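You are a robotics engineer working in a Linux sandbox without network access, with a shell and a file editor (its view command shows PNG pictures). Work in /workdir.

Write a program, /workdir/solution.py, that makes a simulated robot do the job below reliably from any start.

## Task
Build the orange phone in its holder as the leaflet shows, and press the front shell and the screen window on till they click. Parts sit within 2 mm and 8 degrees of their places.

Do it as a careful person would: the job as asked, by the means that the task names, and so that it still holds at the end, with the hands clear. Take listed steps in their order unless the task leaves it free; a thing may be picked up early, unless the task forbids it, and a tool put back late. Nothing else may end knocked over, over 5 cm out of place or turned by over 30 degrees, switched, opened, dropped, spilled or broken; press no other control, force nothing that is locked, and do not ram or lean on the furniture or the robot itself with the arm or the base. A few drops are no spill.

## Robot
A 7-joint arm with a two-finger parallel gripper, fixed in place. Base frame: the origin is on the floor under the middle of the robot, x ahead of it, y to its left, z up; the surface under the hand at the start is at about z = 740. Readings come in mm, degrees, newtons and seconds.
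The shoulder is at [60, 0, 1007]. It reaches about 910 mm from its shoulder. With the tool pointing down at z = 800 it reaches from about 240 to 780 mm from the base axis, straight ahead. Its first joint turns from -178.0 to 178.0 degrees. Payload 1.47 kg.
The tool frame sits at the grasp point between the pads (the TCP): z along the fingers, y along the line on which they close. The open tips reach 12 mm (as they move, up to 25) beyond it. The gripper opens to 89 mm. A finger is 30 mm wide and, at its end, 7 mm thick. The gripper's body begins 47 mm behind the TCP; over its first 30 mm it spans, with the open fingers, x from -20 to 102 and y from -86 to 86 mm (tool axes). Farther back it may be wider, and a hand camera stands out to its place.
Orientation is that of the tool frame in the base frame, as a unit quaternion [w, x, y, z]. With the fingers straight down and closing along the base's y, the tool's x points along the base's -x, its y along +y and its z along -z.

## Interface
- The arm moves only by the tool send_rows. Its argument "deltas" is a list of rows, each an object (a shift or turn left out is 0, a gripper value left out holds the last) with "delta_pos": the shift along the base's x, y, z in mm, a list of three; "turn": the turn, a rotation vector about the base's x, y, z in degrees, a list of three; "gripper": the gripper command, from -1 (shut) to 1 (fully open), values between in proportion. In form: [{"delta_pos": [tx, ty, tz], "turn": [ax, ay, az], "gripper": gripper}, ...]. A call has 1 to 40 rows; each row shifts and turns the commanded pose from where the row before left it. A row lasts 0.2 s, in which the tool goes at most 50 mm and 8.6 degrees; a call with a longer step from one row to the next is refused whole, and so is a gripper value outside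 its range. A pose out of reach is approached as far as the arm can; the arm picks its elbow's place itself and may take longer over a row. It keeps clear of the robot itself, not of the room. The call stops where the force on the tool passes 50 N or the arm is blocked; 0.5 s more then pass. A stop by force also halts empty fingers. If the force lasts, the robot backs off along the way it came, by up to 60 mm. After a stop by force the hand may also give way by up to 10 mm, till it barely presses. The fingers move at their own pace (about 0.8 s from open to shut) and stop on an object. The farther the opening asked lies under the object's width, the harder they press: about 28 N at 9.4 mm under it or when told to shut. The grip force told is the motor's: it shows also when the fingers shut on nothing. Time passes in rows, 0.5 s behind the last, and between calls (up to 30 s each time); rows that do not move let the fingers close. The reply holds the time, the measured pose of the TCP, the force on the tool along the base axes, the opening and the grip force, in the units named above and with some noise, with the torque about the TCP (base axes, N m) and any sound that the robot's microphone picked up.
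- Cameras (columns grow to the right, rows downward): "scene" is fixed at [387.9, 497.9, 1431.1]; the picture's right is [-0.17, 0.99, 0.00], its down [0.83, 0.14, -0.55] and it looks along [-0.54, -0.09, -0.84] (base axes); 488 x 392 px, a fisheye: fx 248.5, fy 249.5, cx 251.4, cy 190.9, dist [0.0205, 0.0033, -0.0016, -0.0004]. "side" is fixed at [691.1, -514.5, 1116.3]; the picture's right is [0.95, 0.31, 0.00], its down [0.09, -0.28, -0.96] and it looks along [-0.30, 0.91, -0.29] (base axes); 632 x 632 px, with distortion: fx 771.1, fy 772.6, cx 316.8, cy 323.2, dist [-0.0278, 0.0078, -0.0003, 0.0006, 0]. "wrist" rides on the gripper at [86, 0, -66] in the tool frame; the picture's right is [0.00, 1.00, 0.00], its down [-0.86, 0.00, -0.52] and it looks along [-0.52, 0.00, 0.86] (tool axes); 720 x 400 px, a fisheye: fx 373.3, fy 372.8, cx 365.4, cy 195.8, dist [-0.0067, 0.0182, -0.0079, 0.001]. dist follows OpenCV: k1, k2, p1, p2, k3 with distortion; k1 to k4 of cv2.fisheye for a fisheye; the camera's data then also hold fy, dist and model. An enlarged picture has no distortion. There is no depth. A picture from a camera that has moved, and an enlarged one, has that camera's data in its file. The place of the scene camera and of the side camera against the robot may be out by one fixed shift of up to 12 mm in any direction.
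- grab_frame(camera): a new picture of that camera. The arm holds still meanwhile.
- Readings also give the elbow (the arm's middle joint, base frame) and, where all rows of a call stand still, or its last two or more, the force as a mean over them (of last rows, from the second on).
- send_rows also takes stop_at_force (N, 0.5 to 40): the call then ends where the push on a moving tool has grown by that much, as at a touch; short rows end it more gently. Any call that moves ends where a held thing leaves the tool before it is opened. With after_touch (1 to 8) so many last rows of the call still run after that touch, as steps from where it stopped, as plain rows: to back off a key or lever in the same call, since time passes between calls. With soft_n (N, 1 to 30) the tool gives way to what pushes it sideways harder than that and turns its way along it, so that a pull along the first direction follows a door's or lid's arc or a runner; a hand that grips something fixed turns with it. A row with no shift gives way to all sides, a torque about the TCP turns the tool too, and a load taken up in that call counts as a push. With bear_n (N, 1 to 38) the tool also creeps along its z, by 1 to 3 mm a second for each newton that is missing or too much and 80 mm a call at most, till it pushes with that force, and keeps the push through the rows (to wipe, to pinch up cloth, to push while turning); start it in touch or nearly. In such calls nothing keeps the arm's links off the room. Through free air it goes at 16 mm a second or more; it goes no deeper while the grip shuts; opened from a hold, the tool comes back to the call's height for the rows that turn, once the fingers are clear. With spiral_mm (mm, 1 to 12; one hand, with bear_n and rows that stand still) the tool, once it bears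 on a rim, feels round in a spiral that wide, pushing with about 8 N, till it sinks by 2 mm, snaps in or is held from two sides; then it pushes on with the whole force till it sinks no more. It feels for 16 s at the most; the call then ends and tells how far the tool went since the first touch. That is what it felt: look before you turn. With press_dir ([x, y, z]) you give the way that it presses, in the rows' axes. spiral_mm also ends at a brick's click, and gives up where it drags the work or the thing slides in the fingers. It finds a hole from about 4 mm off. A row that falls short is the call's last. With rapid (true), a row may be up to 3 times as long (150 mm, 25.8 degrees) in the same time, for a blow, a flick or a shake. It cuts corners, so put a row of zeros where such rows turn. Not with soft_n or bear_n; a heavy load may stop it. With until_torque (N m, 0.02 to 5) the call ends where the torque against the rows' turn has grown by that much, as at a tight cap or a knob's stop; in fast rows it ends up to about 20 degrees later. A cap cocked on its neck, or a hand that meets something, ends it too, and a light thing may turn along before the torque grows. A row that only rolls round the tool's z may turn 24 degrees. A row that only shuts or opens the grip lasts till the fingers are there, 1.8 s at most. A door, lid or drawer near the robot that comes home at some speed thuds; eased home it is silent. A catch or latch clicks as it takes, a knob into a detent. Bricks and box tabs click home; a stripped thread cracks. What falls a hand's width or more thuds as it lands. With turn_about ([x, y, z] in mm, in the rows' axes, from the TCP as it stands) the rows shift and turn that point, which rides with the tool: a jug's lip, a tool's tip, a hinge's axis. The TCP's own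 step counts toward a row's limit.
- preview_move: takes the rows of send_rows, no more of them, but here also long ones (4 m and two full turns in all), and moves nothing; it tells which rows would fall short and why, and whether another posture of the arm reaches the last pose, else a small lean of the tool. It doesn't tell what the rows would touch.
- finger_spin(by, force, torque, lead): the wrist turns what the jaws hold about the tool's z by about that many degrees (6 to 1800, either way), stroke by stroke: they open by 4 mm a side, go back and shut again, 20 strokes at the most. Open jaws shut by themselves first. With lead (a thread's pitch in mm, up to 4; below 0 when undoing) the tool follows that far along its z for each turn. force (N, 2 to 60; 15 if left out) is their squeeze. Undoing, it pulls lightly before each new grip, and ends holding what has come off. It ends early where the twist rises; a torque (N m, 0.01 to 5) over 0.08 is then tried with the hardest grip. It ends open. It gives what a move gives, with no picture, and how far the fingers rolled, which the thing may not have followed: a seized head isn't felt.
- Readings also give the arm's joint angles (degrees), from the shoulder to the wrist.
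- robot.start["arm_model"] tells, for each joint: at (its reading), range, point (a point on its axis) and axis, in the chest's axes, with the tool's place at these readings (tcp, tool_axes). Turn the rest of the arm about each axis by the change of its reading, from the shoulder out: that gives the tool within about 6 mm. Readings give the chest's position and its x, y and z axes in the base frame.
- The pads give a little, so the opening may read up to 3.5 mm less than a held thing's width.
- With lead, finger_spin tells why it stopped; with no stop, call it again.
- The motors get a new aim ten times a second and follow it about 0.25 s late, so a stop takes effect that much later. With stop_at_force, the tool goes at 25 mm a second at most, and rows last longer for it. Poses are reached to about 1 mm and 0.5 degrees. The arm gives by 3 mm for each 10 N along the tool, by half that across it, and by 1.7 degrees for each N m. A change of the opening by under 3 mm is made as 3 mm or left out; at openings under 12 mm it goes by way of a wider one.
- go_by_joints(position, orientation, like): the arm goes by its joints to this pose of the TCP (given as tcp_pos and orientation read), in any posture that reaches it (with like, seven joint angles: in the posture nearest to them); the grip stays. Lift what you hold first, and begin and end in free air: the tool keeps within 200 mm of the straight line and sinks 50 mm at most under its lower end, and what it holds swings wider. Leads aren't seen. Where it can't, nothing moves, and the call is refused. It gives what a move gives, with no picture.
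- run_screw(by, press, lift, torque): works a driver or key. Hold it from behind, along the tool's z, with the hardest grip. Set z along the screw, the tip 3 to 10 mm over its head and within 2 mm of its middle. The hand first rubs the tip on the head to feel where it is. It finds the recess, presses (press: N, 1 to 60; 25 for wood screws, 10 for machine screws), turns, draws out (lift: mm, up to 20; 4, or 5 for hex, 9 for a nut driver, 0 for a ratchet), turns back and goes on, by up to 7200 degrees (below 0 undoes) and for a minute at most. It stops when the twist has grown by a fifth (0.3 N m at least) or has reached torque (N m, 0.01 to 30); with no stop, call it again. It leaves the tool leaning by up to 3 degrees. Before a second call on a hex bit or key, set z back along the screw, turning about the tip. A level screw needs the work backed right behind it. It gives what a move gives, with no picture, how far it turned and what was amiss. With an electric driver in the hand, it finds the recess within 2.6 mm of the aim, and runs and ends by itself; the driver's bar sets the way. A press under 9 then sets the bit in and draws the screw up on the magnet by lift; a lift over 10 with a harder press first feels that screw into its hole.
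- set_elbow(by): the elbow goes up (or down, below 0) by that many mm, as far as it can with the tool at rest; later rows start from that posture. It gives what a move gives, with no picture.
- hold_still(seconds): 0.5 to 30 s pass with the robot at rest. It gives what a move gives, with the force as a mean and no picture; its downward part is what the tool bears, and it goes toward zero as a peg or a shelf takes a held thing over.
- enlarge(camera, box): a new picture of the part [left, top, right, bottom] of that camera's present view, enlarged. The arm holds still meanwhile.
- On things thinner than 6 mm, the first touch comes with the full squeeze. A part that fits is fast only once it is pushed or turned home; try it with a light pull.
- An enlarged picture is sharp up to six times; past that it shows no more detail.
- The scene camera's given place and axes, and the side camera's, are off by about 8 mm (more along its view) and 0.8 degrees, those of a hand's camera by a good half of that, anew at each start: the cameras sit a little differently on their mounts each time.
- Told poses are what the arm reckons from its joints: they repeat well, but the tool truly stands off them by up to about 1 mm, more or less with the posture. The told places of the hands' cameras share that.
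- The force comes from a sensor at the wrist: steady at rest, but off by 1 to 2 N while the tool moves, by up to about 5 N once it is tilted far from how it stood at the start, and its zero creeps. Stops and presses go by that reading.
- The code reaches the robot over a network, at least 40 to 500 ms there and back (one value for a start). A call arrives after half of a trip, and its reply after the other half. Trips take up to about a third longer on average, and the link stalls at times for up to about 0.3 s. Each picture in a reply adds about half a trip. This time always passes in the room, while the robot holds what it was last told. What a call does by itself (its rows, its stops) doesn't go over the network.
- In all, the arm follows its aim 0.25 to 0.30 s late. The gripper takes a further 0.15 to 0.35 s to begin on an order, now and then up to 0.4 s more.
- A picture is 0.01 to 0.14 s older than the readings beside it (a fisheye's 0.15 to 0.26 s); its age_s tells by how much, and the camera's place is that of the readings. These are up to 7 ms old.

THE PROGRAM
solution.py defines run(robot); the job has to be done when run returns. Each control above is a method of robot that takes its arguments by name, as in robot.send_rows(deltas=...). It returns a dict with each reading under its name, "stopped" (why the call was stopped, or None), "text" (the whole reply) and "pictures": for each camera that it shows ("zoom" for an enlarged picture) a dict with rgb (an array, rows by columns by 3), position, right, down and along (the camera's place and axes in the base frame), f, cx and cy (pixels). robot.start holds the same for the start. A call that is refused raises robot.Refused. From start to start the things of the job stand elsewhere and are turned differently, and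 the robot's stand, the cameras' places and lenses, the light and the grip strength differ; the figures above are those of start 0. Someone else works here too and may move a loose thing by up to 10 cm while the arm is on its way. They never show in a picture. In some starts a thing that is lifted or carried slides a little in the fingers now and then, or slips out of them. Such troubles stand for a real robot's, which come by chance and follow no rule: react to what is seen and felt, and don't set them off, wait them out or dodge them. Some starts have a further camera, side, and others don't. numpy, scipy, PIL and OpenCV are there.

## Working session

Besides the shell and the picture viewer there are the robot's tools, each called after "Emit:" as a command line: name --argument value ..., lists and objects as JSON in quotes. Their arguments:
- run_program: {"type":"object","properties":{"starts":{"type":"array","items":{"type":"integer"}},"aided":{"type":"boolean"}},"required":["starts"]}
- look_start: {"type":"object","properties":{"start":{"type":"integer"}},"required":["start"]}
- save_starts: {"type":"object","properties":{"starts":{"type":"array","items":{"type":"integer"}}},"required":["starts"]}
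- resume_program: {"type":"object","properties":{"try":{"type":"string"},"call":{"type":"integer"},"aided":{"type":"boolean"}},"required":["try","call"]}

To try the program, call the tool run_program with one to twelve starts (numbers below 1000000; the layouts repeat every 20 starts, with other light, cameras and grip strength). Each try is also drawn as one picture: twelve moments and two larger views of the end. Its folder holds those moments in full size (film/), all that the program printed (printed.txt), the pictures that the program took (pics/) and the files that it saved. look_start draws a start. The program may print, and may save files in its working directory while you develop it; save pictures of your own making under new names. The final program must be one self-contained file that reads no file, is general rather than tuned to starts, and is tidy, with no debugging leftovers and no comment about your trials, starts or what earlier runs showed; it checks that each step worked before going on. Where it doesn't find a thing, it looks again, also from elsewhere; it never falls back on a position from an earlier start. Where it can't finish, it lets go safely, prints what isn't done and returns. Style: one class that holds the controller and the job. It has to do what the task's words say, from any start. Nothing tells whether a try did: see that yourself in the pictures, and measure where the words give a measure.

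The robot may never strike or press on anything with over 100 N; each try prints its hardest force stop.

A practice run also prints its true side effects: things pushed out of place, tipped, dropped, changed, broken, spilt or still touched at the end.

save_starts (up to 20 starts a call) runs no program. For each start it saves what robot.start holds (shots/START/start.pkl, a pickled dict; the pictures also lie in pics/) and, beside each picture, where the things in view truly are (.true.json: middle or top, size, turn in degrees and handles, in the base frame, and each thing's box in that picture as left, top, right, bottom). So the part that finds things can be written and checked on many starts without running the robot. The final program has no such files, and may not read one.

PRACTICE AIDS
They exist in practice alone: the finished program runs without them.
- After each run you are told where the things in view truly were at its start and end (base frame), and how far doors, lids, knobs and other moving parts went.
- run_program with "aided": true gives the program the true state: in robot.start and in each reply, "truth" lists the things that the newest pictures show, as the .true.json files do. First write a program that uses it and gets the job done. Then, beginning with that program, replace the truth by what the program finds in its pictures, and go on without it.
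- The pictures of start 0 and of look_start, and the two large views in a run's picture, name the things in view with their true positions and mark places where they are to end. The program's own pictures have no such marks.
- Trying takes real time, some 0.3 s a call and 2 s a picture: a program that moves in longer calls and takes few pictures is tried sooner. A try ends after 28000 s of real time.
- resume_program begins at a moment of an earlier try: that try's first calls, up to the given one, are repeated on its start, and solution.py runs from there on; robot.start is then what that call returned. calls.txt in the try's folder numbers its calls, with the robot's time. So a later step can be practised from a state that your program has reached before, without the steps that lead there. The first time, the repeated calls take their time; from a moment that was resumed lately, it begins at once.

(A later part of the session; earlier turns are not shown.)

```bash
cd /workdir/src; cp ../solution.py final_045.py; for f in a_head b_core c_job; do cp $f.py $f.045; done; tail -5 ../solution.py; grep -n "open(\|pickle\|imwrite" ../solution.py; cat ../ends.py
```

```text
                break


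def run(robot):
    PhoneBuilder(robot).build()
import sys,glob,cv2,numpy as np
ims=[]
for d in sorted(glob.glob('runs/%s_*'%sys.argv[1])):
    im=cv2.imread(d+'/film.png')[630:900,860:1080]; im=cv2.resize(im,None,fx=1.45,fy=1.45,interpolation=cv2.INTER_CUBIC)
    cv2.putText(im,d[-4:],(4,18),0,.6,(0,255,255),2); ims.append(im)
while len(ims)%6: ims.append(ims[0]*0)
cv2.imwrite('v/a.png',np.vstack([np.hstack(ims[i:i+6]) for i in range(0,len(ims),6)]))
```

Emit:
run_program --starts '[1340,1341,1342,1343,1344,1345,1346,1347,1348,1349,1350,1351]'

```text
start 1340: the program ran to its end; ended at 1594 s after 795 calls; force stops 0; side effects: none; picture: runs/045_start1340/film.png
truly, at the start (base frame, mm): rear housing middle [343.0, 436.0, 752.0], turned -47.0 degrees; phone cell middle [580.0, 249.0, 756.0], turned -44.0 degrees; ringer middle [626.0, 210.0, 756.0], turned -44.0 degrees; vibrator motor middle [491.0, 152.0, 756.0], turned -44.0 degrees; rear camera middle [534.0, 110.0, 756.0], turned -44.0 degrees; torch diode middle [456.0, 117.0, 756.0], turned -44.0 degrees; torch diode middle [499.0, 75.0, 756.0], turned -44.0 degrees; earphone connector middle [574.0, 66.0, 756.0], turned -44.0 degrees; aerial strip middle [547.0, 176.0, 756.0], turned -44.0 degrees; charging connector middle [540.0, 31.0, 756.0], turned -44.0 degrees; mouthpiece capsule middle [421.0, 81.0, 756.0], turned -44.0 degrees; main board middle [648.0, 138.0, 754.0], turned -44.0 degrees; phone screen middle [251.0, 350.0, 755.0], turned -47.0 degrees; earpiece middle [464.0, 39.0, 755.0], turned -44.0 degrees; call key strip middle [261.0, 232.0, 757.0], turned -47.0 degrees; number pad middle [195.0, 297.0, 757.0], turned -47.0 degrees
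truly, at the end (base frame, mm): rear housing middle [462.0, 264.0, 756.0], turned -45.0 degrees; phone cell middle [452.0, 254.0, 755.0], turned -45.0 degrees; ringer middle [474.0, 293.0, 755.0], turned -46.0 degrees; vibrator motor middle [492.0, 272.0, 755.0], turned -45.0 degrees; rear camera middle [497.0, 297.0, 755.0], turned -45.0 degrees; torch diode middle [496.0, 315.0, 755.0], turned -45.0 degrees; torch diode middle [513.0, 299.0, 755.0], turned 45.0 degrees; earphone connector middle [482.0, 311.0, 755.0], turned -45.0 degrees; aerial strip middle [427.0, 230.0, 755.0], turned -45.0 degrees; charging connector middle [415.0, 227.0, 755.0], turned -45.0 degrees; mouthpiece capsule middle [427.0, 214.0, 755.0], turned -46.0 degrees; main board middle [462.0, 264.0, 760.0], turned -45.0 degrees; phone screen middle [480.0, 281.0, 762.0], turned -45.0 degrees; earpiece middle [504.0, 306.0, 762.0], turned -45.0 degrees; call key strip middle [452.0, 255.0, 763.0], turned -45.0 degrees; number pad middle [432.0, 234.0, 763.0], turned -45.0 degrees
The right diode does not sit right; looking for it.

start 1341: the program ran to its end; ended at 1405 s after 665 calls; force stops 0; side effects: none; picture: runs/045_start1341/film.png
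truly, at the start (base frame, mm): rear housing middle [343.0, 446.0, 752.0], turned -44.0 degrees; phone cell middle [601.0, 242.0, 756.0], turned -47.0 degrees; ringer middle [645.0, 201.0, 756.0], turned -47.0 degrees; vibrator motor middle [508.0, 148.0, 756.0], turned -47.0 degrees; rear camera middle [549.0, 104.0, 756.0], turned -47.0 degrees; torch diode middle [471.0, 114.0, 756.0], turned -47.0 degrees; torch diode middle [513.0, 70.0, 756.0], turned -47.0 degrees; earphone connector middle [587.0, 58.0, 756.0], turned -47.0 degrees; aerial strip middle [565.0, 169.0, 756.0], turned -47.0 degrees; charging connector middle [552.0, 25.0, 756.0], turned -47.0 degrees; mouthpiece capsule middle [435.0, 79.0, 756.0], turned -47.0 degrees; main board middle [664.0, 128.0, 754.0], turned -47.0 degrees; phone screen middle [256.0, 355.0, 755.0], turned -44.0 degrees; earpiece middle [476.0, 36.0, 755.0], turned -47.0 degrees; call key strip middle [271.0, 238.0, 757.0], turned -44.0 degrees; number pad middle [203.0, 300.0, 757.0], turned -44.0 degrees
truly, at the end (base frame, mm): rear housing middle [462.0, 264.0, 756.0], turned -45.0 degrees; phone cell middle [452.0, 254.0, 755.0], turned -45.0 degrees; ringer middle [473.0, 293.0, 755.0], turned -45.0 degrees; vibrator motor middle [492.0, 272.0, 755.0], turned -45.0 degrees; rear camera middle [496.0, 296.0, 755.0], turned -45.0 degrees; torch diode middle [512.0, 299.0, 755.0], turned -45.0 degrees; torch diode middle [496.0, 315.0, 755.0], turned -45.0 degrees; earphone connector middle [482.0, 312.0, 755.0], turned -45.0 degrees; aerial strip middle [428.0, 230.0, 755.0], turned -44.0 degrees; charging connector middle [414.0, 227.0, 755.0], turned -45.0 degrees; mouthpiece capsule middle [427.0, 214.0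, 755.0], turned -45.0 degrees; main board middle [462.0, 264.0, 760.0], turned -45.0 degrees; phone screen middle [478.0, 281.0, 762.0], turned -45.0 degrees; earpiece middle [503.0, 306.0, 762.0], turned -45.0 degrees; call key strip middle [451.0, 254.0, 763.0], turned -45.0 degrees; number pad middle [431.0, 233.0, 763.0], turned -45.0 degrees
The shell is not where it lay; looking for it.

start 1342: the program ran to its end; ended at 1380 s after 625 calls; force stops 0; side effects: none; picture: runs/045_start1342/film.png
truly, at the start (base frame, mm): rear housing middle [361.0, 400.0, 752.0], turned -30.0 degrees; phone cell middle [623.0, 213.0, 756.0], turned -42.0 degrees; ringer middle [670.0, 176.0, 756.0], turned -42.0 degrees; vibrator motor middle [537.0, 113.0, 756.0], turned -42.0 degrees; rear camera middle [581.0, 73.0, 756.0], turned -42.0 degrees; torch diode middle [503.0, 76.0, 756.0], turned -42.0 degrees; torch diode middle [547.0, 36.0, 756.0], turned -42.0 degrees; earphone connector middle [622.0, 29.0, 756.0], turned -42.0 degrees; aerial strip middle [592.0, 138.0, 756.0], turned -42.0 degrees; charging connector middle [590.0, -6.0, 756.0], turned -42.0 degrees; mouthpiece capsule middle [469.0, 39.0, 756.0], turned -42.0 degrees; main board middle [694.0, 105.0, 754.0], turned -42.0 degrees; phone screen middle [296.0, 307.0, 755.0], turned -41.0 degrees; earpiece middle [513.0, -1.0, 755.0], turned -42.0 degrees; call key strip middle [317.0, 190.0, 757.0], turned -41.0 degrees; number pad middle [245.0, 248.0, 757.0], turned -41.0 degrees
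truly, at the end (base frame, mm): rear housing middle [498.0, 229.0, 756.0], turned -45.0 degrees; phone cell middle [488.0, 218.0, 755.0], turned -45.0 degrees; ringer middle [509.0, 257.0, 755.0], turned -47.0 degrees; vibrator motor middle [528.0, 237.0, 755.0], turned -44.0 degrees; rear camera middle [532.0, 261.0, 755.0], turned -45.0 degrees; torch diode middle [548.0, 263.0, 755.0], turned -44.0 degrees; torch diode middle [532.0, 279.0, 755.0], turned -45.0 degrees; earphone connector middle [518.0, 276.0, 755.0], turned -45.0 degrees; aerial strip middle [463.0, 194.0, 755.0], turned -45.0 degrees; charging connector middle [450.0, 191.0, 755.0], turned -45.0 degrees; mouthpiece capsule middle [463.0, 178.0, 755.0], turned -45.0 degrees; main board middle [498.0, 229.0, 760.0], turned -45.0 degrees; phone screen middle [515.0, 245.0, 762.0], turned -45.0 degrees; earpiece middle [539.0, 270.0, 762.0], turned -45.0 degrees; call key strip middle [487.0, 218.0, 763.0], turned -45.0 degrees; number pad middle [467.0, 198.0, 763.0], turned -45.0 degrees

start 1343: the program ran to its end; ended at 1263 s after 652 calls; force stops 0; side effects: none; picture: runs/045_start1343/film.png
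truly, at the start (base frame, mm): rear housing middle [519.0, 483.0, 752.0], turned -45.0 degrees; phone cell middle [769.0, 294.0, 756.0], turned -47.0 degrees; ringer middle [813.0, 253.0, 756.0], turned -47.0 degrees; vibrator motor middle [676.0, 200.0, 756.0], turned -47.0 degrees; rear camera middle [717.0, 157.0, 756.0], turned -47.0 degrees; torch diode middle [640.0, 166.0, 756.0], turned -47.0 degrees; torch diode middle [681.0, 122.0, 756.0], turned -47.0 degrees; earphone connector middle [756.0, 110.0, 756.0], turned -47.0 degrees; aerial strip middle [733.0, 221.0, 756.0], turned -47.0 degrees; charging connector middle [721.0, 77.0, 756.0], turned -47.0 degrees; mouthpiece capsule middle [604.0, 131.0, 756.0], turned -47.0 degrees; main board middle [833.0, 180.0, 754.0], turned -47.0 degrees; phone screen middle [430.0, 393.0, 755.0], turned -45.0 degrees; earpiece middle [645.0, 88.0, 755.0], turned -47.0 degrees; call key strip middle [444.0, 276.0, 757.0], turned -45.0 degrees; number pad middle [376.0, 338.0, 757.0], turned -45.0 degrees
truly, at the end (base frame, mm): rear housing middle [639.0, 300.0, 756.0], turned -45.0 degrees; phone cell middle [629.0, 290.0, 755.0], turned -46.0 degrees; ringer middle [650.0, 328.0, 755.0], turned -47.0 degrees; vibrator motor middle [669.0, 308.0, 755.0], turned -45.0 degrees; rear camera middle [674.0, 331.0, 755.0], turned -45.0 degrees; torch diode middle [689.0, 334.0, 755.0], turned -45.0 degrees; torch diode middle [674.0, 349.0, 755.0], turned -45.0 degrees; earphone connector middle [659.0, 346.0, 755.0], turned -45.0 degrees; aerial strip middle [604.0, 265.0, 755.0], turned -45.0 degrees; charging connector middle [591.0, 262.0, 755.0], turned -45.0 degrees; mouthpiece capsule middle [604.0,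 249.0, 755.0], turned -39.0 degrees; main board middle [639.0, 300.0, 760.0], turned -45.0 degrees; phone screen middle [655.0, 317.0, 762.0], turned -45.0 degrees; earpiece middle [680.0, 341.0, 762.0], turned -45.0 degrees; call key strip middle [628.0, 290.0, 763.0], turned -45.0 degrees; number pad middle [608.0, 269.0, 763.0], turned -45.0 degrees

start 1344: the program ran to its end; ended at 1319 s after 671 calls; force stops 0; side effects: none; picture: runs/045_start1344/film.png
truly, at the start (base frame, mm): rear housing middle [514.0, 128.0, 752.0], turned -92.0 degrees; phone cell middle [538.0, -200.0, 756.0], turned -85.0 degrees; ringer middle [548.0, -259.0, 756.0], turned -85.0 degrees; vibrator motor middle [407.0, -216.0, 756.0], turned -85.0 degrees; rear camera middle [413.0, -275.0, 756.0], turned -85.0 degrees; torch diode middle [357.0, -220.0, 756.0], turned -85.0 degrees; torch diode middle [363.0, -280.0, 756.0], turned -85.0 degrees; earphone connector middle [414.0, -335.0, 756.0], turned -85.0 degrees; aerial strip middle [465.0, -235.0, 756.0], turned -85.0 degrees; charging connector middle [366.0, -340.0, 756.0], turned -85.0 degrees; mouthpiece capsule middle [308.0, -224.0, 756.0], turned -85.0 degrees; main board middle [518.0, -328.0, 754.0], turned -85.0 degrees; phone screen middle [388.0, 132.0, 755.0], turned -92.0 degrees; earpiece middle [313.0, -284.0, 755.0], turned -85.0 degrees; call key strip middle [311.0, 43.0, 757.0], turned -92.0 degrees; number pad middle [311.0, 135.0, 757.0], turned -92.0 degrees
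truly, at the end (base frame, mm): rear housing middle [464.0, -90.0, 756.0], turned -90.0 degrees; phone cell middle [450.0, -91.0, 755.0], turned -90.0 degrees; ringer middle [492.0, -78.0, 755.0], turned -91.0 degrees; vibrator motor middle [491.0, -106.0, 755.0], turned -90.0 degrees; rear camera middle [511.0, -92.0, 755.0], turned -90.0 degrees; torch diode middle [524.0, -102.0, 755.0], turned -90.0 degrees; torch diode middle [524.0, -80.0, 755.0], turned -90.0 degrees; earphone connector middle [511.0, -71.0, 755.0], turned -90.0 degrees; aerial strip middle [415.0, -90.0, 755.0], turned -90.0 degrees; charging connector middle [404.0, -83.0, 755.0], turned -90.0 degrees; mouthpiece capsule middle [404.0, -101.0, 755.0], turned -90.0 degrees; main board middle [464.0, -90.0, 760.0], turned -90.0 degrees; phone screen middle [488.0, -90.0, 762.0], turned -90.0 degrees; earpiece middle [522.0, -90.0, 762.0], turned -90.0 degrees; call key strip middle [450.0, -90.0, 763.0], turned -90.0 degrees; number pad middle [420.0, -90.0, 763.0], turned -90.0 degrees

start 1345: the program ran to its end; ended at 1488 s after 672 calls; force stops 0; side effects: none; picture: runs/045_start1345/film.png
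truly, at the start (base frame, mm): rear housing middle [516.0, 71.0, 752.0], turned -92.0 degrees; phone cell middle [535.0, -254.0, 756.0], turned -91.0 degrees; ringer middle [538.0, -314.0, 756.0], turned -91.0 degrees; vibrator motor middle [403.0, -257.0, 756.0], turned -91.0 degrees; rear camera middle [402.0, -317.0, 756.0], turned -91.0 degrees; torch diode middle [353.0, -256.0, 756.0], turned -91.0 degrees; torch diode middle [352.0, -316.0, 756.0], turned -91.0 degrees; earphone connector middle [398.0, -377.0, 756.0], turned -91.0 degrees; aerial strip middle [459.0, -281.0, 756.0], turned -91.0 degrees; charging connector middle [350.0, -376.0, 756.0], turned -91.0 degrees; mouthpiece capsule middle [303.0, -256.0, 756.0], turned -91.0 degrees; main board middle [502.0, -380.0, 754.0], turned -91.0 degrees; phone screen middle [390.0, 76.0, 755.0], turned -92.0 degrees; earpiece middle [302.0, -316.0, 755.0], turned -91.0 degrees; call key strip middle [312.0, -13.0, 757.0], turned -92.0 degrees; number pad middle [313.0, 80.0, 757.0], turned -92.0 degrees
truly, at the end (base frame, mm): rear housing middle [464.0, -140.0, 756.0], turned -90.0 degrees; phone cell middle [450.0, -140.0, 755.0], turned -90.0 degrees; ringer middle [492.0, -128.0, 755.0], turned -91.0 degrees; vibrator motor middle [491.0, -156.0, 755.0], turned -90.0 degrees; rear camera middle [511.0, -142.0, 755.0], turned -90.0 degrees; torch diode middle [523.0, -129.0, 755.0], turned -90.0 degrees; torch diode middle [524.0, -151.0, 755.0], turned -90.0 degrees; earphone connector middle [511.0, -121.0, 755.0], turned -90.0 degrees; aerial strip middle [415.0, -140.0, 755.0], turned -90.0 degrees; charging connector middle [404.0, -133.0, 755.0], turned -90.0 degrees; mouthpiece capsule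 middle [403.0, -151.0, 755.0], turned -90.0 degrees; main board middle [464.0, -140.0, 760.0], turned -90.0 degrees; phone screen middle [488.0, -140.0, 762.0], turned -90.0 degrees; earpiece middle [522.0, -140.0, 762.0], turned -90.0 degrees; call key strip middle [449.0, -140.0, 763.0], turned -90.0 degrees; number pad middle [420.0, -140.0, 763.0], turned -90.0 degrees

start 1346: the program ran to its end; ended at 1347 s after 655 calls; force stops 0; side effects: none; picture: runs/045_start1346/film.png
truly, at the start (base frame, mm): rear housing middle [513.0, 36.0, 752.0], turned -88.0 degrees; phone cell middle [547.0, -281.0, 756.0], turned -91.0 degrees; ringer middle [551.0, -341.0, 756.0], turned -91.0 degrees; vibrator motor middle [415.0, -283.0, 756.0], turned -91.0 degrees; rear camera middle [415.0, -343.0, 756.0], turned -91.0 degrees; torch diode middle [365.0, -283.0, 756.0], turned -91.0 degrees; torch diode middle [365.0, -343.0, 756.0], turned -91.0 degrees; earphone connector middle [410.0, -403.0, 756.0], turned -91.0 degrees; aerial strip middle [471.0, -308.0, 756.0], turned -91.0 degrees; charging connector middle [362.0, -403.0, 756.0], turned -91.0 degrees; mouthpiece capsule middle [315.0, -282.0, 756.0], turned -91.0 degrees; main board middle [514.0, -406.0, 754.0], turned -91.0 degrees; phone screen middle [387.0, 31.0, 755.0], turned -88.0 degrees; earpiece middle [315.0, -342.0, 755.0], turned -91.0 degrees; call key strip middle [317.0, -64.0, 757.0], turned -88.0 degrees; number pad middle [310.0, 28.0, 757.0], turned -88.0 degrees
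truly, at the end (base frame, mm): rear housing middle [464.0, -190.0, 756.0], turned -90.0 degrees; phone cell middle [449.0, -190.0, 755.0], turned -90.0 degrees; ringer middle [492.0, -178.0, 755.0], turned -90.0 degrees; vibrator motor middle [491.0, -206.0, 755.0], turned -89.0 degrees; rear camera middle [511.0, -192.0, 755.0], turned -90.0 degrees; torch diode middle [524.0, -201.0, 755.0], turned -90.0 degrees; torch diode middle [524.0, -179.0, 755.0], turned -90.0 degrees; earphone connector middle [511.0, -171.0, 755.0], turned -90.0 degrees; aerial strip middle [415.0, -190.0, 755.0], turned -90.0 degrees; charging connector middle [403.0, -183.0, 755.0], turned -90.0 degrees; mouthpiece capsule middle [404.0, -201.0, 755.0], turned -90.0 degrees; main board middle [464.0, -190.0, 760.0], turned -90.0 degrees; phone screen middle [488.0, -189.0, 762.0], turned -90.0 degrees; earpiece middle [522.0, -189.0, 762.0], turned -90.0 degrees; call key strip middle [450.0, -190.0, 763.0], turned -90.0 degrees; number pad middle [420.0, -190.0, 763.0], turned -90.0 degrees

start 1347: the program ran to its end; ended at 1320 s after 658 calls; force stops 0; side effects: none; picture: runs/045_start1347/film.png
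truly, at the start (base frame, mm): rear housing middle [519.0, 396.0, 752.0], turned -44.0 degrees; phone cell middle [773.0, 204.0, 756.0], turned -47.0 degrees; ringer middle [817.0, 162.0, 756.0], turned -47.0 degrees; vibrator motor middle [679.0, 111.0, 756.0], turned -47.0 degrees; rear camera middle [719.0, 67.0, 756.0], turned -47.0 degrees; torch diode middle [642.0, 77.0, 756.0], turned -47.0 degrees; torch diode middle [682.0, 33.0, 756.0], turned -47.0 degrees; earphone connector middle [757.0, 20.0, 756.0], turned -47.0 degrees; aerial strip middle [736.0, 131.0, 756.0], turned -47.0 degrees; charging connector middle [722.0, -12.0, 756.0], turned -47.0 degrees; mouthpiece capsule middle [605.0, 43.0, 756.0], turned -47.0 degrees; main board middle [835.0, 89.0, 754.0], turned -47.0 degrees; phone screen middle [431.0, 305.0, 755.0], turned -44.0 degrees; earpiece middle [646.0, -1.0, 755.0], turned -47.0 degrees; call key strip middle [446.0, 188.0, 757.0], turned -44.0 degrees; number pad middle [378.0, 250.0, 757.0], turned -44.0 degrees
truly, at the end (base frame, mm): rear housing middle [639.0, 229.0, 756.0], turned -45.0 degrees; phone cell middle [629.0, 219.0, 755.0], turned -45.0 degrees; ringer middle [650.0, 257.0, 755.0], turned -47.0 degrees; vibrator motor middle [669.0, 236.0, 755.0], turned -45.0 degrees; rear camera middle [673.0, 261.0, 755.0], turned -45.0 degrees; torch diode middle [689.0, 264.0, 755.0], turned -45.0 degrees; torch diode middle [674.0, 279.0, 755.0], turned -46.0 degrees; earphone connector middle [659.0, 276.0, 755.0], turned -45.0 degrees; aerial strip middle [604.0, 194.0, 755.0], turned -45.0 degrees; charging connector middle [591.0, 191.0, 755.0], turned -45.0 degrees; mouthpiece capsule middle [604.0, 179.0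, 755.0], turned -36.0 degrees; main board middle [638.0, 229.0, 760.0], turned -45.0 degrees; phone screen middle [655.0, 246.0, 762.0], turned -45.0 degrees; earpiece middle [680.0, 270.0, 762.0], turned -45.0 degrees; call key strip middle [628.0, 219.0, 763.0], turned -45.0 degrees; number pad middle [608.0, 198.0, 763.0], turned -45.0 degrees

start 1348: the program ran to its end; ended at 1388 s after 674 calls; force stops 0; side effects: none; picture: runs/045_start1348/film.png
truly, at the start (base frame, mm): rear housing middle [506.0, 114.0, 752.0], turned -89.0 degrees; phone cell middle [556.0, -191.0, 756.0], turned -90.0 degrees; ringer middle [560.0, -251.0, 756.0], turned -90.0 degrees; vibrator motor middle [424.0, -195.0, 756.0], turned -90.0 degrees; rear camera middle [424.0, -255.0, 756.0], turned -90.0 degrees; torch diode middle [374.0, -195.0, 756.0], turned -90.0 degrees; torch diode middle [374.0, -255.0, 756.0], turned -90.0 degrees; earphone connector middle [420.0, -315.0, 756.0], turned -90.0 degrees; aerial strip middle [480.0, -219.0, 756.0], turned -90.0 degrees; charging connector middle [372.0, -315.0, 756.0], turned -90.0 degrees; mouthpiece capsule middle [324.0, -195.0, 756.0], turned -90.0 degrees; main board middle [524.0, -317.0, 754.0], turned -90.0 degrees; phone screen middle [380.0, 112.0, 755.0], turned -89.0 degrees; earpiece middle [324.0, -255.0, 755.0], turned -90.0 degrees; call key strip middle [308.0, 19.0, 757.0], turned -89.0 degrees; number pad middle [303.0, 111.0, 757.0], turned -89.0 degrees
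truly, at the end (base frame, mm): rear housing middle [464.0, -90.0, 756.0], turned -90.0 degrees; phone cell middle [450.0, -90.0, 755.0], turned -90.0 degrees; ringer middle [492.0, -78.0, 755.0], turned -91.0 degrees; vibrator motor middle [491.0, -106.0, 755.0], turned -90.0 degrees; rear camera middle [511.0, -92.0, 755.0], turned -90.0 degrees; torch diode middle [524.0, -101.0, 755.0], turned -90.0 degrees; torch diode middle [524.0, -79.0, 755.0], turned -90.0 degrees; earphone connector middle [511.0, -71.0, 755.0], turned -90.0 degrees; aerial strip middle [415.0, -91.0, 755.0], turned -90.0 degrees; charging connector middle [404.0, -84.0, 755.0], turned -90.0 degrees; mouthpiece capsule middle [403.0, -101.0, 755.0], turned -89.0 degrees; main board middle [464.0, -91.0, 760.0], turned -90.0 degrees; phone screen middle [487.0, -91.0, 762.0], turned -90.0 degrees; earpiece middle [522.0, -91.0, 762.0], turned -90.0 degrees; call key strip middle [449.0, -91.0, 763.0], turned -90.0 degrees; number pad middle [420.0, -91.0, 763.0], turned -90.0 degrees

start 1349: the program ran to its end; ended at 2334 s after 912 calls; force stops 0; side effects: none; picture: runs/045_start1349/film.png
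truly, at the start (base frame, mm): rear housing middle [421.0, 448.0, 752.0], turned -47.0 degrees; phone cell middle [648.0, 251.0, 756.0], turned -44.0 degrees; ringer middle [694.0, 212.0, 756.0], turned -44.0 degrees; vibrator motor middle [560.0, 153.0, 756.0], turned -44.0 degrees; rear camera middle [603.0, 112.0, 756.0], turned -44.0 degrees; torch diode middle [525.0, 117.0, 756.0], turned -44.0 degrees; torch diode middle [568.0, 76.0, 756.0], turned -44.0 degrees; earphone connector middle [643.0, 67.0, 756.0], turned -44.0 degrees; aerial strip middle [616.0, 177.0, 756.0], turned -44.0 degrees; charging connector middle [610.0, 32.0, 756.0], turned -44.0 degrees; mouthpiece capsule middle [490.0, 81.0, 756.0], turned -44.0 degrees; main board middle [717.0, 140.0, 754.0], turned -44.0 degrees; phone screen middle [329.0, 361.0, 755.0], turned -47.0 degrees; earpiece middle [533.0, 40.0, 755.0], turned -44.0 degrees; call key strip middle [339.0, 244.0, 757.0], turned -47.0 degrees; number pad middle [273.0, 308.0, 757.0], turned -47.0 degrees
truly, at the end (base frame, mm): rear housing middle [533.0, 264.0, 756.0], turned -45.0 degrees; phone cell middle [523.0, 255.0, 755.0], turned -45.0 degrees; ringer middle [544.0, 293.0, 755.0], turned -45.0 degrees; vibrator motor middle [563.0, 273.0, 755.0], turned -45.0 degrees; rear camera middle [568.0, 297.0, 755.0], turned -45.0 degrees; torch diode middle [583.0, 299.0, 755.0], turned -45.0 degrees; torch diode middle [567.0, 314.0, 755.0], turned 46.0 degrees; earphone connector middle [553.0, 312.0, 755.0], turned -45.0 degrees; aerial strip middle [498.0, 229.0, 755.0], turned -45.0 degrees; charging connector middle [485.0, 227.0, 755.0], turned -45.0 degrees; mouthpiece capsule middle [498.0, 214.0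, 755.0], turned -44.0 degrees; main board middle [533.0, 265.0, 760.0], turned -45.0 degrees; phone screen middle [550.0, 282.0, 762.0], turned -45.0 degrees; earpiece middle [574.0, 306.0, 762.0], turned 135.0 degrees; call key strip middle [522.0, 255.0, 763.0], turned -45.0 degrees; number pad middle [502.0, 234.0, 763.0], turned -45.0 degrees
The left diode did not reach its seat; looking for it.
The earpiece did not reach its seat; looking for it.

start 1350: the program ran to its end; ended at 2120 s after 853 calls; force stops 0; side effects: none; picture: runs/045_start1350/film.png
truly, at the start (base frame, mm): rear housing middle [524.0, 483.0, 752.0], turned -47.0 degrees; phone cell middle [782.0, 282.0, 756.0], turned -45.0 degrees; ringer middle [827.0, 243.0, 756.0], turned -45.0 degrees; vibrator motor middle [691.0, 187.0, 756.0], turned -45.0 degrees; rear camera middle [734.0, 144.0, 756.0], turned -45.0 degrees; torch diode middle [656.0, 151.0, 756.0], turned -45.0 degrees; torch diode middle [698.0, 109.0, 756.0], turned -45.0 degrees; earphone connector middle [773.0, 99.0, 756.0], turned -45.0 degrees; aerial strip middle [748.0, 209.0, 756.0], turned -45.0 degrees; charging connector middle [739.0, 65.0, 756.0], turned -45.0 degrees; mouthpiece capsule middle [620.0, 116.0, 756.0], turned -45.0 degrees; main board middle [848.0, 171.0, 754.0], turned -45.0 degrees; phone screen middle [431.0, 397.0, 755.0], turned -47.0 degrees; earpiece middle [663.0, 74.0, 755.0], turned -45.0 degrees; call key strip middle [439.0, 279.0, 757.0], turned -47.0 degrees; number pad middle [375.0, 345.0, 757.0], turned -47.0 degrees
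truly, at the end (base frame, mm): rear housing middle [639.0, 300.0, 756.0], turned -45.0 degrees; phone cell middle [629.0, 289.0, 755.0], turned -45.0 degrees; ringer middle [650.0, 328.0, 755.0], turned -47.0 degrees; vibrator motor middle [669.0, 308.0, 755.0], turned -44.0 degrees; rear camera middle [673.0, 331.0, 755.0], turned -44.0 degrees; torch diode middle [673.0, 350.0, 755.0], turned 135.0 degrees; torch diode middle [689.0, 334.0, 755.0], turned -45.0 degrees; earphone connector middle [659.0, 347.0, 755.0], turned -45.0 degrees; aerial strip middle [604.0, 265.0, 755.0], turned -45.0 degrees; charging connector middle [591.0, 262.0, 755.0], turned -45.0 degrees; mouthpiece capsule middle [604.0, 249.0, 755.0], turned -46.0 degrees; main board middle [639.0, 299.0, 760.0], turned -45.0 degrees; phone screen middle [656.0, 316.0, 762.0], turned -45.0 degrees; earpiece middle [680.0, 341.0, 762.0], turned -45.0 degrees; call key strip middle [629.0, 289.0, 763.0], turned -45.0 degrees; number pad middle [608.0, 269.0, 763.0], turned -45.0 degrees
The left diode does not sit right; looking for it.
The board does not sit right; looking for it.

start 1351: the program ran to its end; ended at 1451 s after 644 calls; force stops 0; side effects: none; picture: runs/045_start1351/film.png
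truly, at the start (base frame, mm): rear housing middle [384.0, 409.0, 752.0], turned -46.0 degrees; phone cell middle [629.0, 217.0, 756.0], turned -42.0 degrees; ringer middle [676.0, 180.0, 756.0], turned -42.0 degrees; vibrator motor middle [543.0, 117.0, 756.0], turned -42.0 degrees; rear camera middle [588.0, 77.0, 756.0], turned -42.0 degrees; torch diode middle [510.0, 80.0, 756.0], turned -42.0 degrees; torch diode middle [554.0, 40.0, 756.0], turned -42.0 degrees; earphone connector middle [629.0, 33.0, 756.0], turned -42.0 degrees; aerial strip middle [599.0, 142.0, 756.0], turned -42.0 degrees; charging connector middle [597.0, -2.0, 756.0], turned -42.0 degrees; mouthpiece capsule middle [476.0, 43.0, 756.0], turned -42.0 degrees; main board middle [701.0, 109.0, 754.0], turned -42.0 degrees; phone screen middle [294.0, 321.0, 755.0], turned -46.0 degrees; earpiece middle [520.0, 3.0, 755.0], turned -42.0 degrees; call key strip middle [305.0, 203.0, 757.0], turned -46.0 degrees; number pad middle [239.0, 267.0, 757.0], turned -46.0 degrees
truly, at the end (base frame, mm): rear housing middle [498.0, 229.0, 756.0], turned -45.0 degrees; phone cell middle [488.0, 219.0, 755.0], turned -45.0 degrees; ringer middle [509.0, 257.0, 755.0], turned -46.0 degrees; vibrator motor middle [528.0, 237.0, 755.0], turned -45.0 degrees; rear camera middle [532.0, 260.0, 755.0], turned -45.0 degrees; torch diode middle [532.0, 279.0, 755.0], turned -46.0 degrees; torch diode middle [548.0, 263.0, 755.0], turned -45.0 degrees; earphone connector middle [518.0, 275.0, 755.0], turned -45.0 degrees; aerial strip middle [463.0, 194.0, 755.0], turned -45.0 degrees; charging connector middle [450.0, 192.0, 755.0], turned -45.0 degrees; mouthpiece capsule middle [463.0, 178.0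, 755.0], turned -45.0 degrees; main board middle [498.0, 229.0, 760.0], turned -45.0 degrees; phone screen middle [515.0, 246.0, 762.0], turned -45.0 degrees; earpiece middle [539.0, 270.0, 762.0], turned -45.0 degrees; call key strip middle [487.0, 219.0, 763.0], turned -45.0 degrees; number pad middle [467.0, 199.0, 763.0], turned -45.0 degrees
```

```bash
cd /workdir; python ends.py 045; for d in runs/045_*; do echo $d $(cat $d/printed.txt | tr '\n' ' '); done; ls runs/045_start1349; head -5 runs/045_start1349/calls.txt; grep -il "click\|snap" runs/045_*/*.txt
```

```text
runs/045_start1340 The right diode does not sit right; looking for it.
runs/045_start1341 The shell is not where it lay; looking for it.
runs/045_start1342
runs/045_start1343
runs/045_start1344
runs/045_start1345
runs/045_start1346
runs/045_start1347
runs/045_start1348
runs/045_start1349 The left diode did not reach its seat; looking for it. The earpiece did not reach its seat; looking for it.
runs/045_start1350 The left diode does not sit right; looking for it. The board does not sit right; looking for it.
runs/045_start1351
calls.txt
film
film.png
pics
printed.txt
solution.py
1 1.4 s send_rows
2 6.3 s send_rows
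3 11.4 s go_by_joints
4 15.6 s send_rows
5 16.0 s enlarge
```

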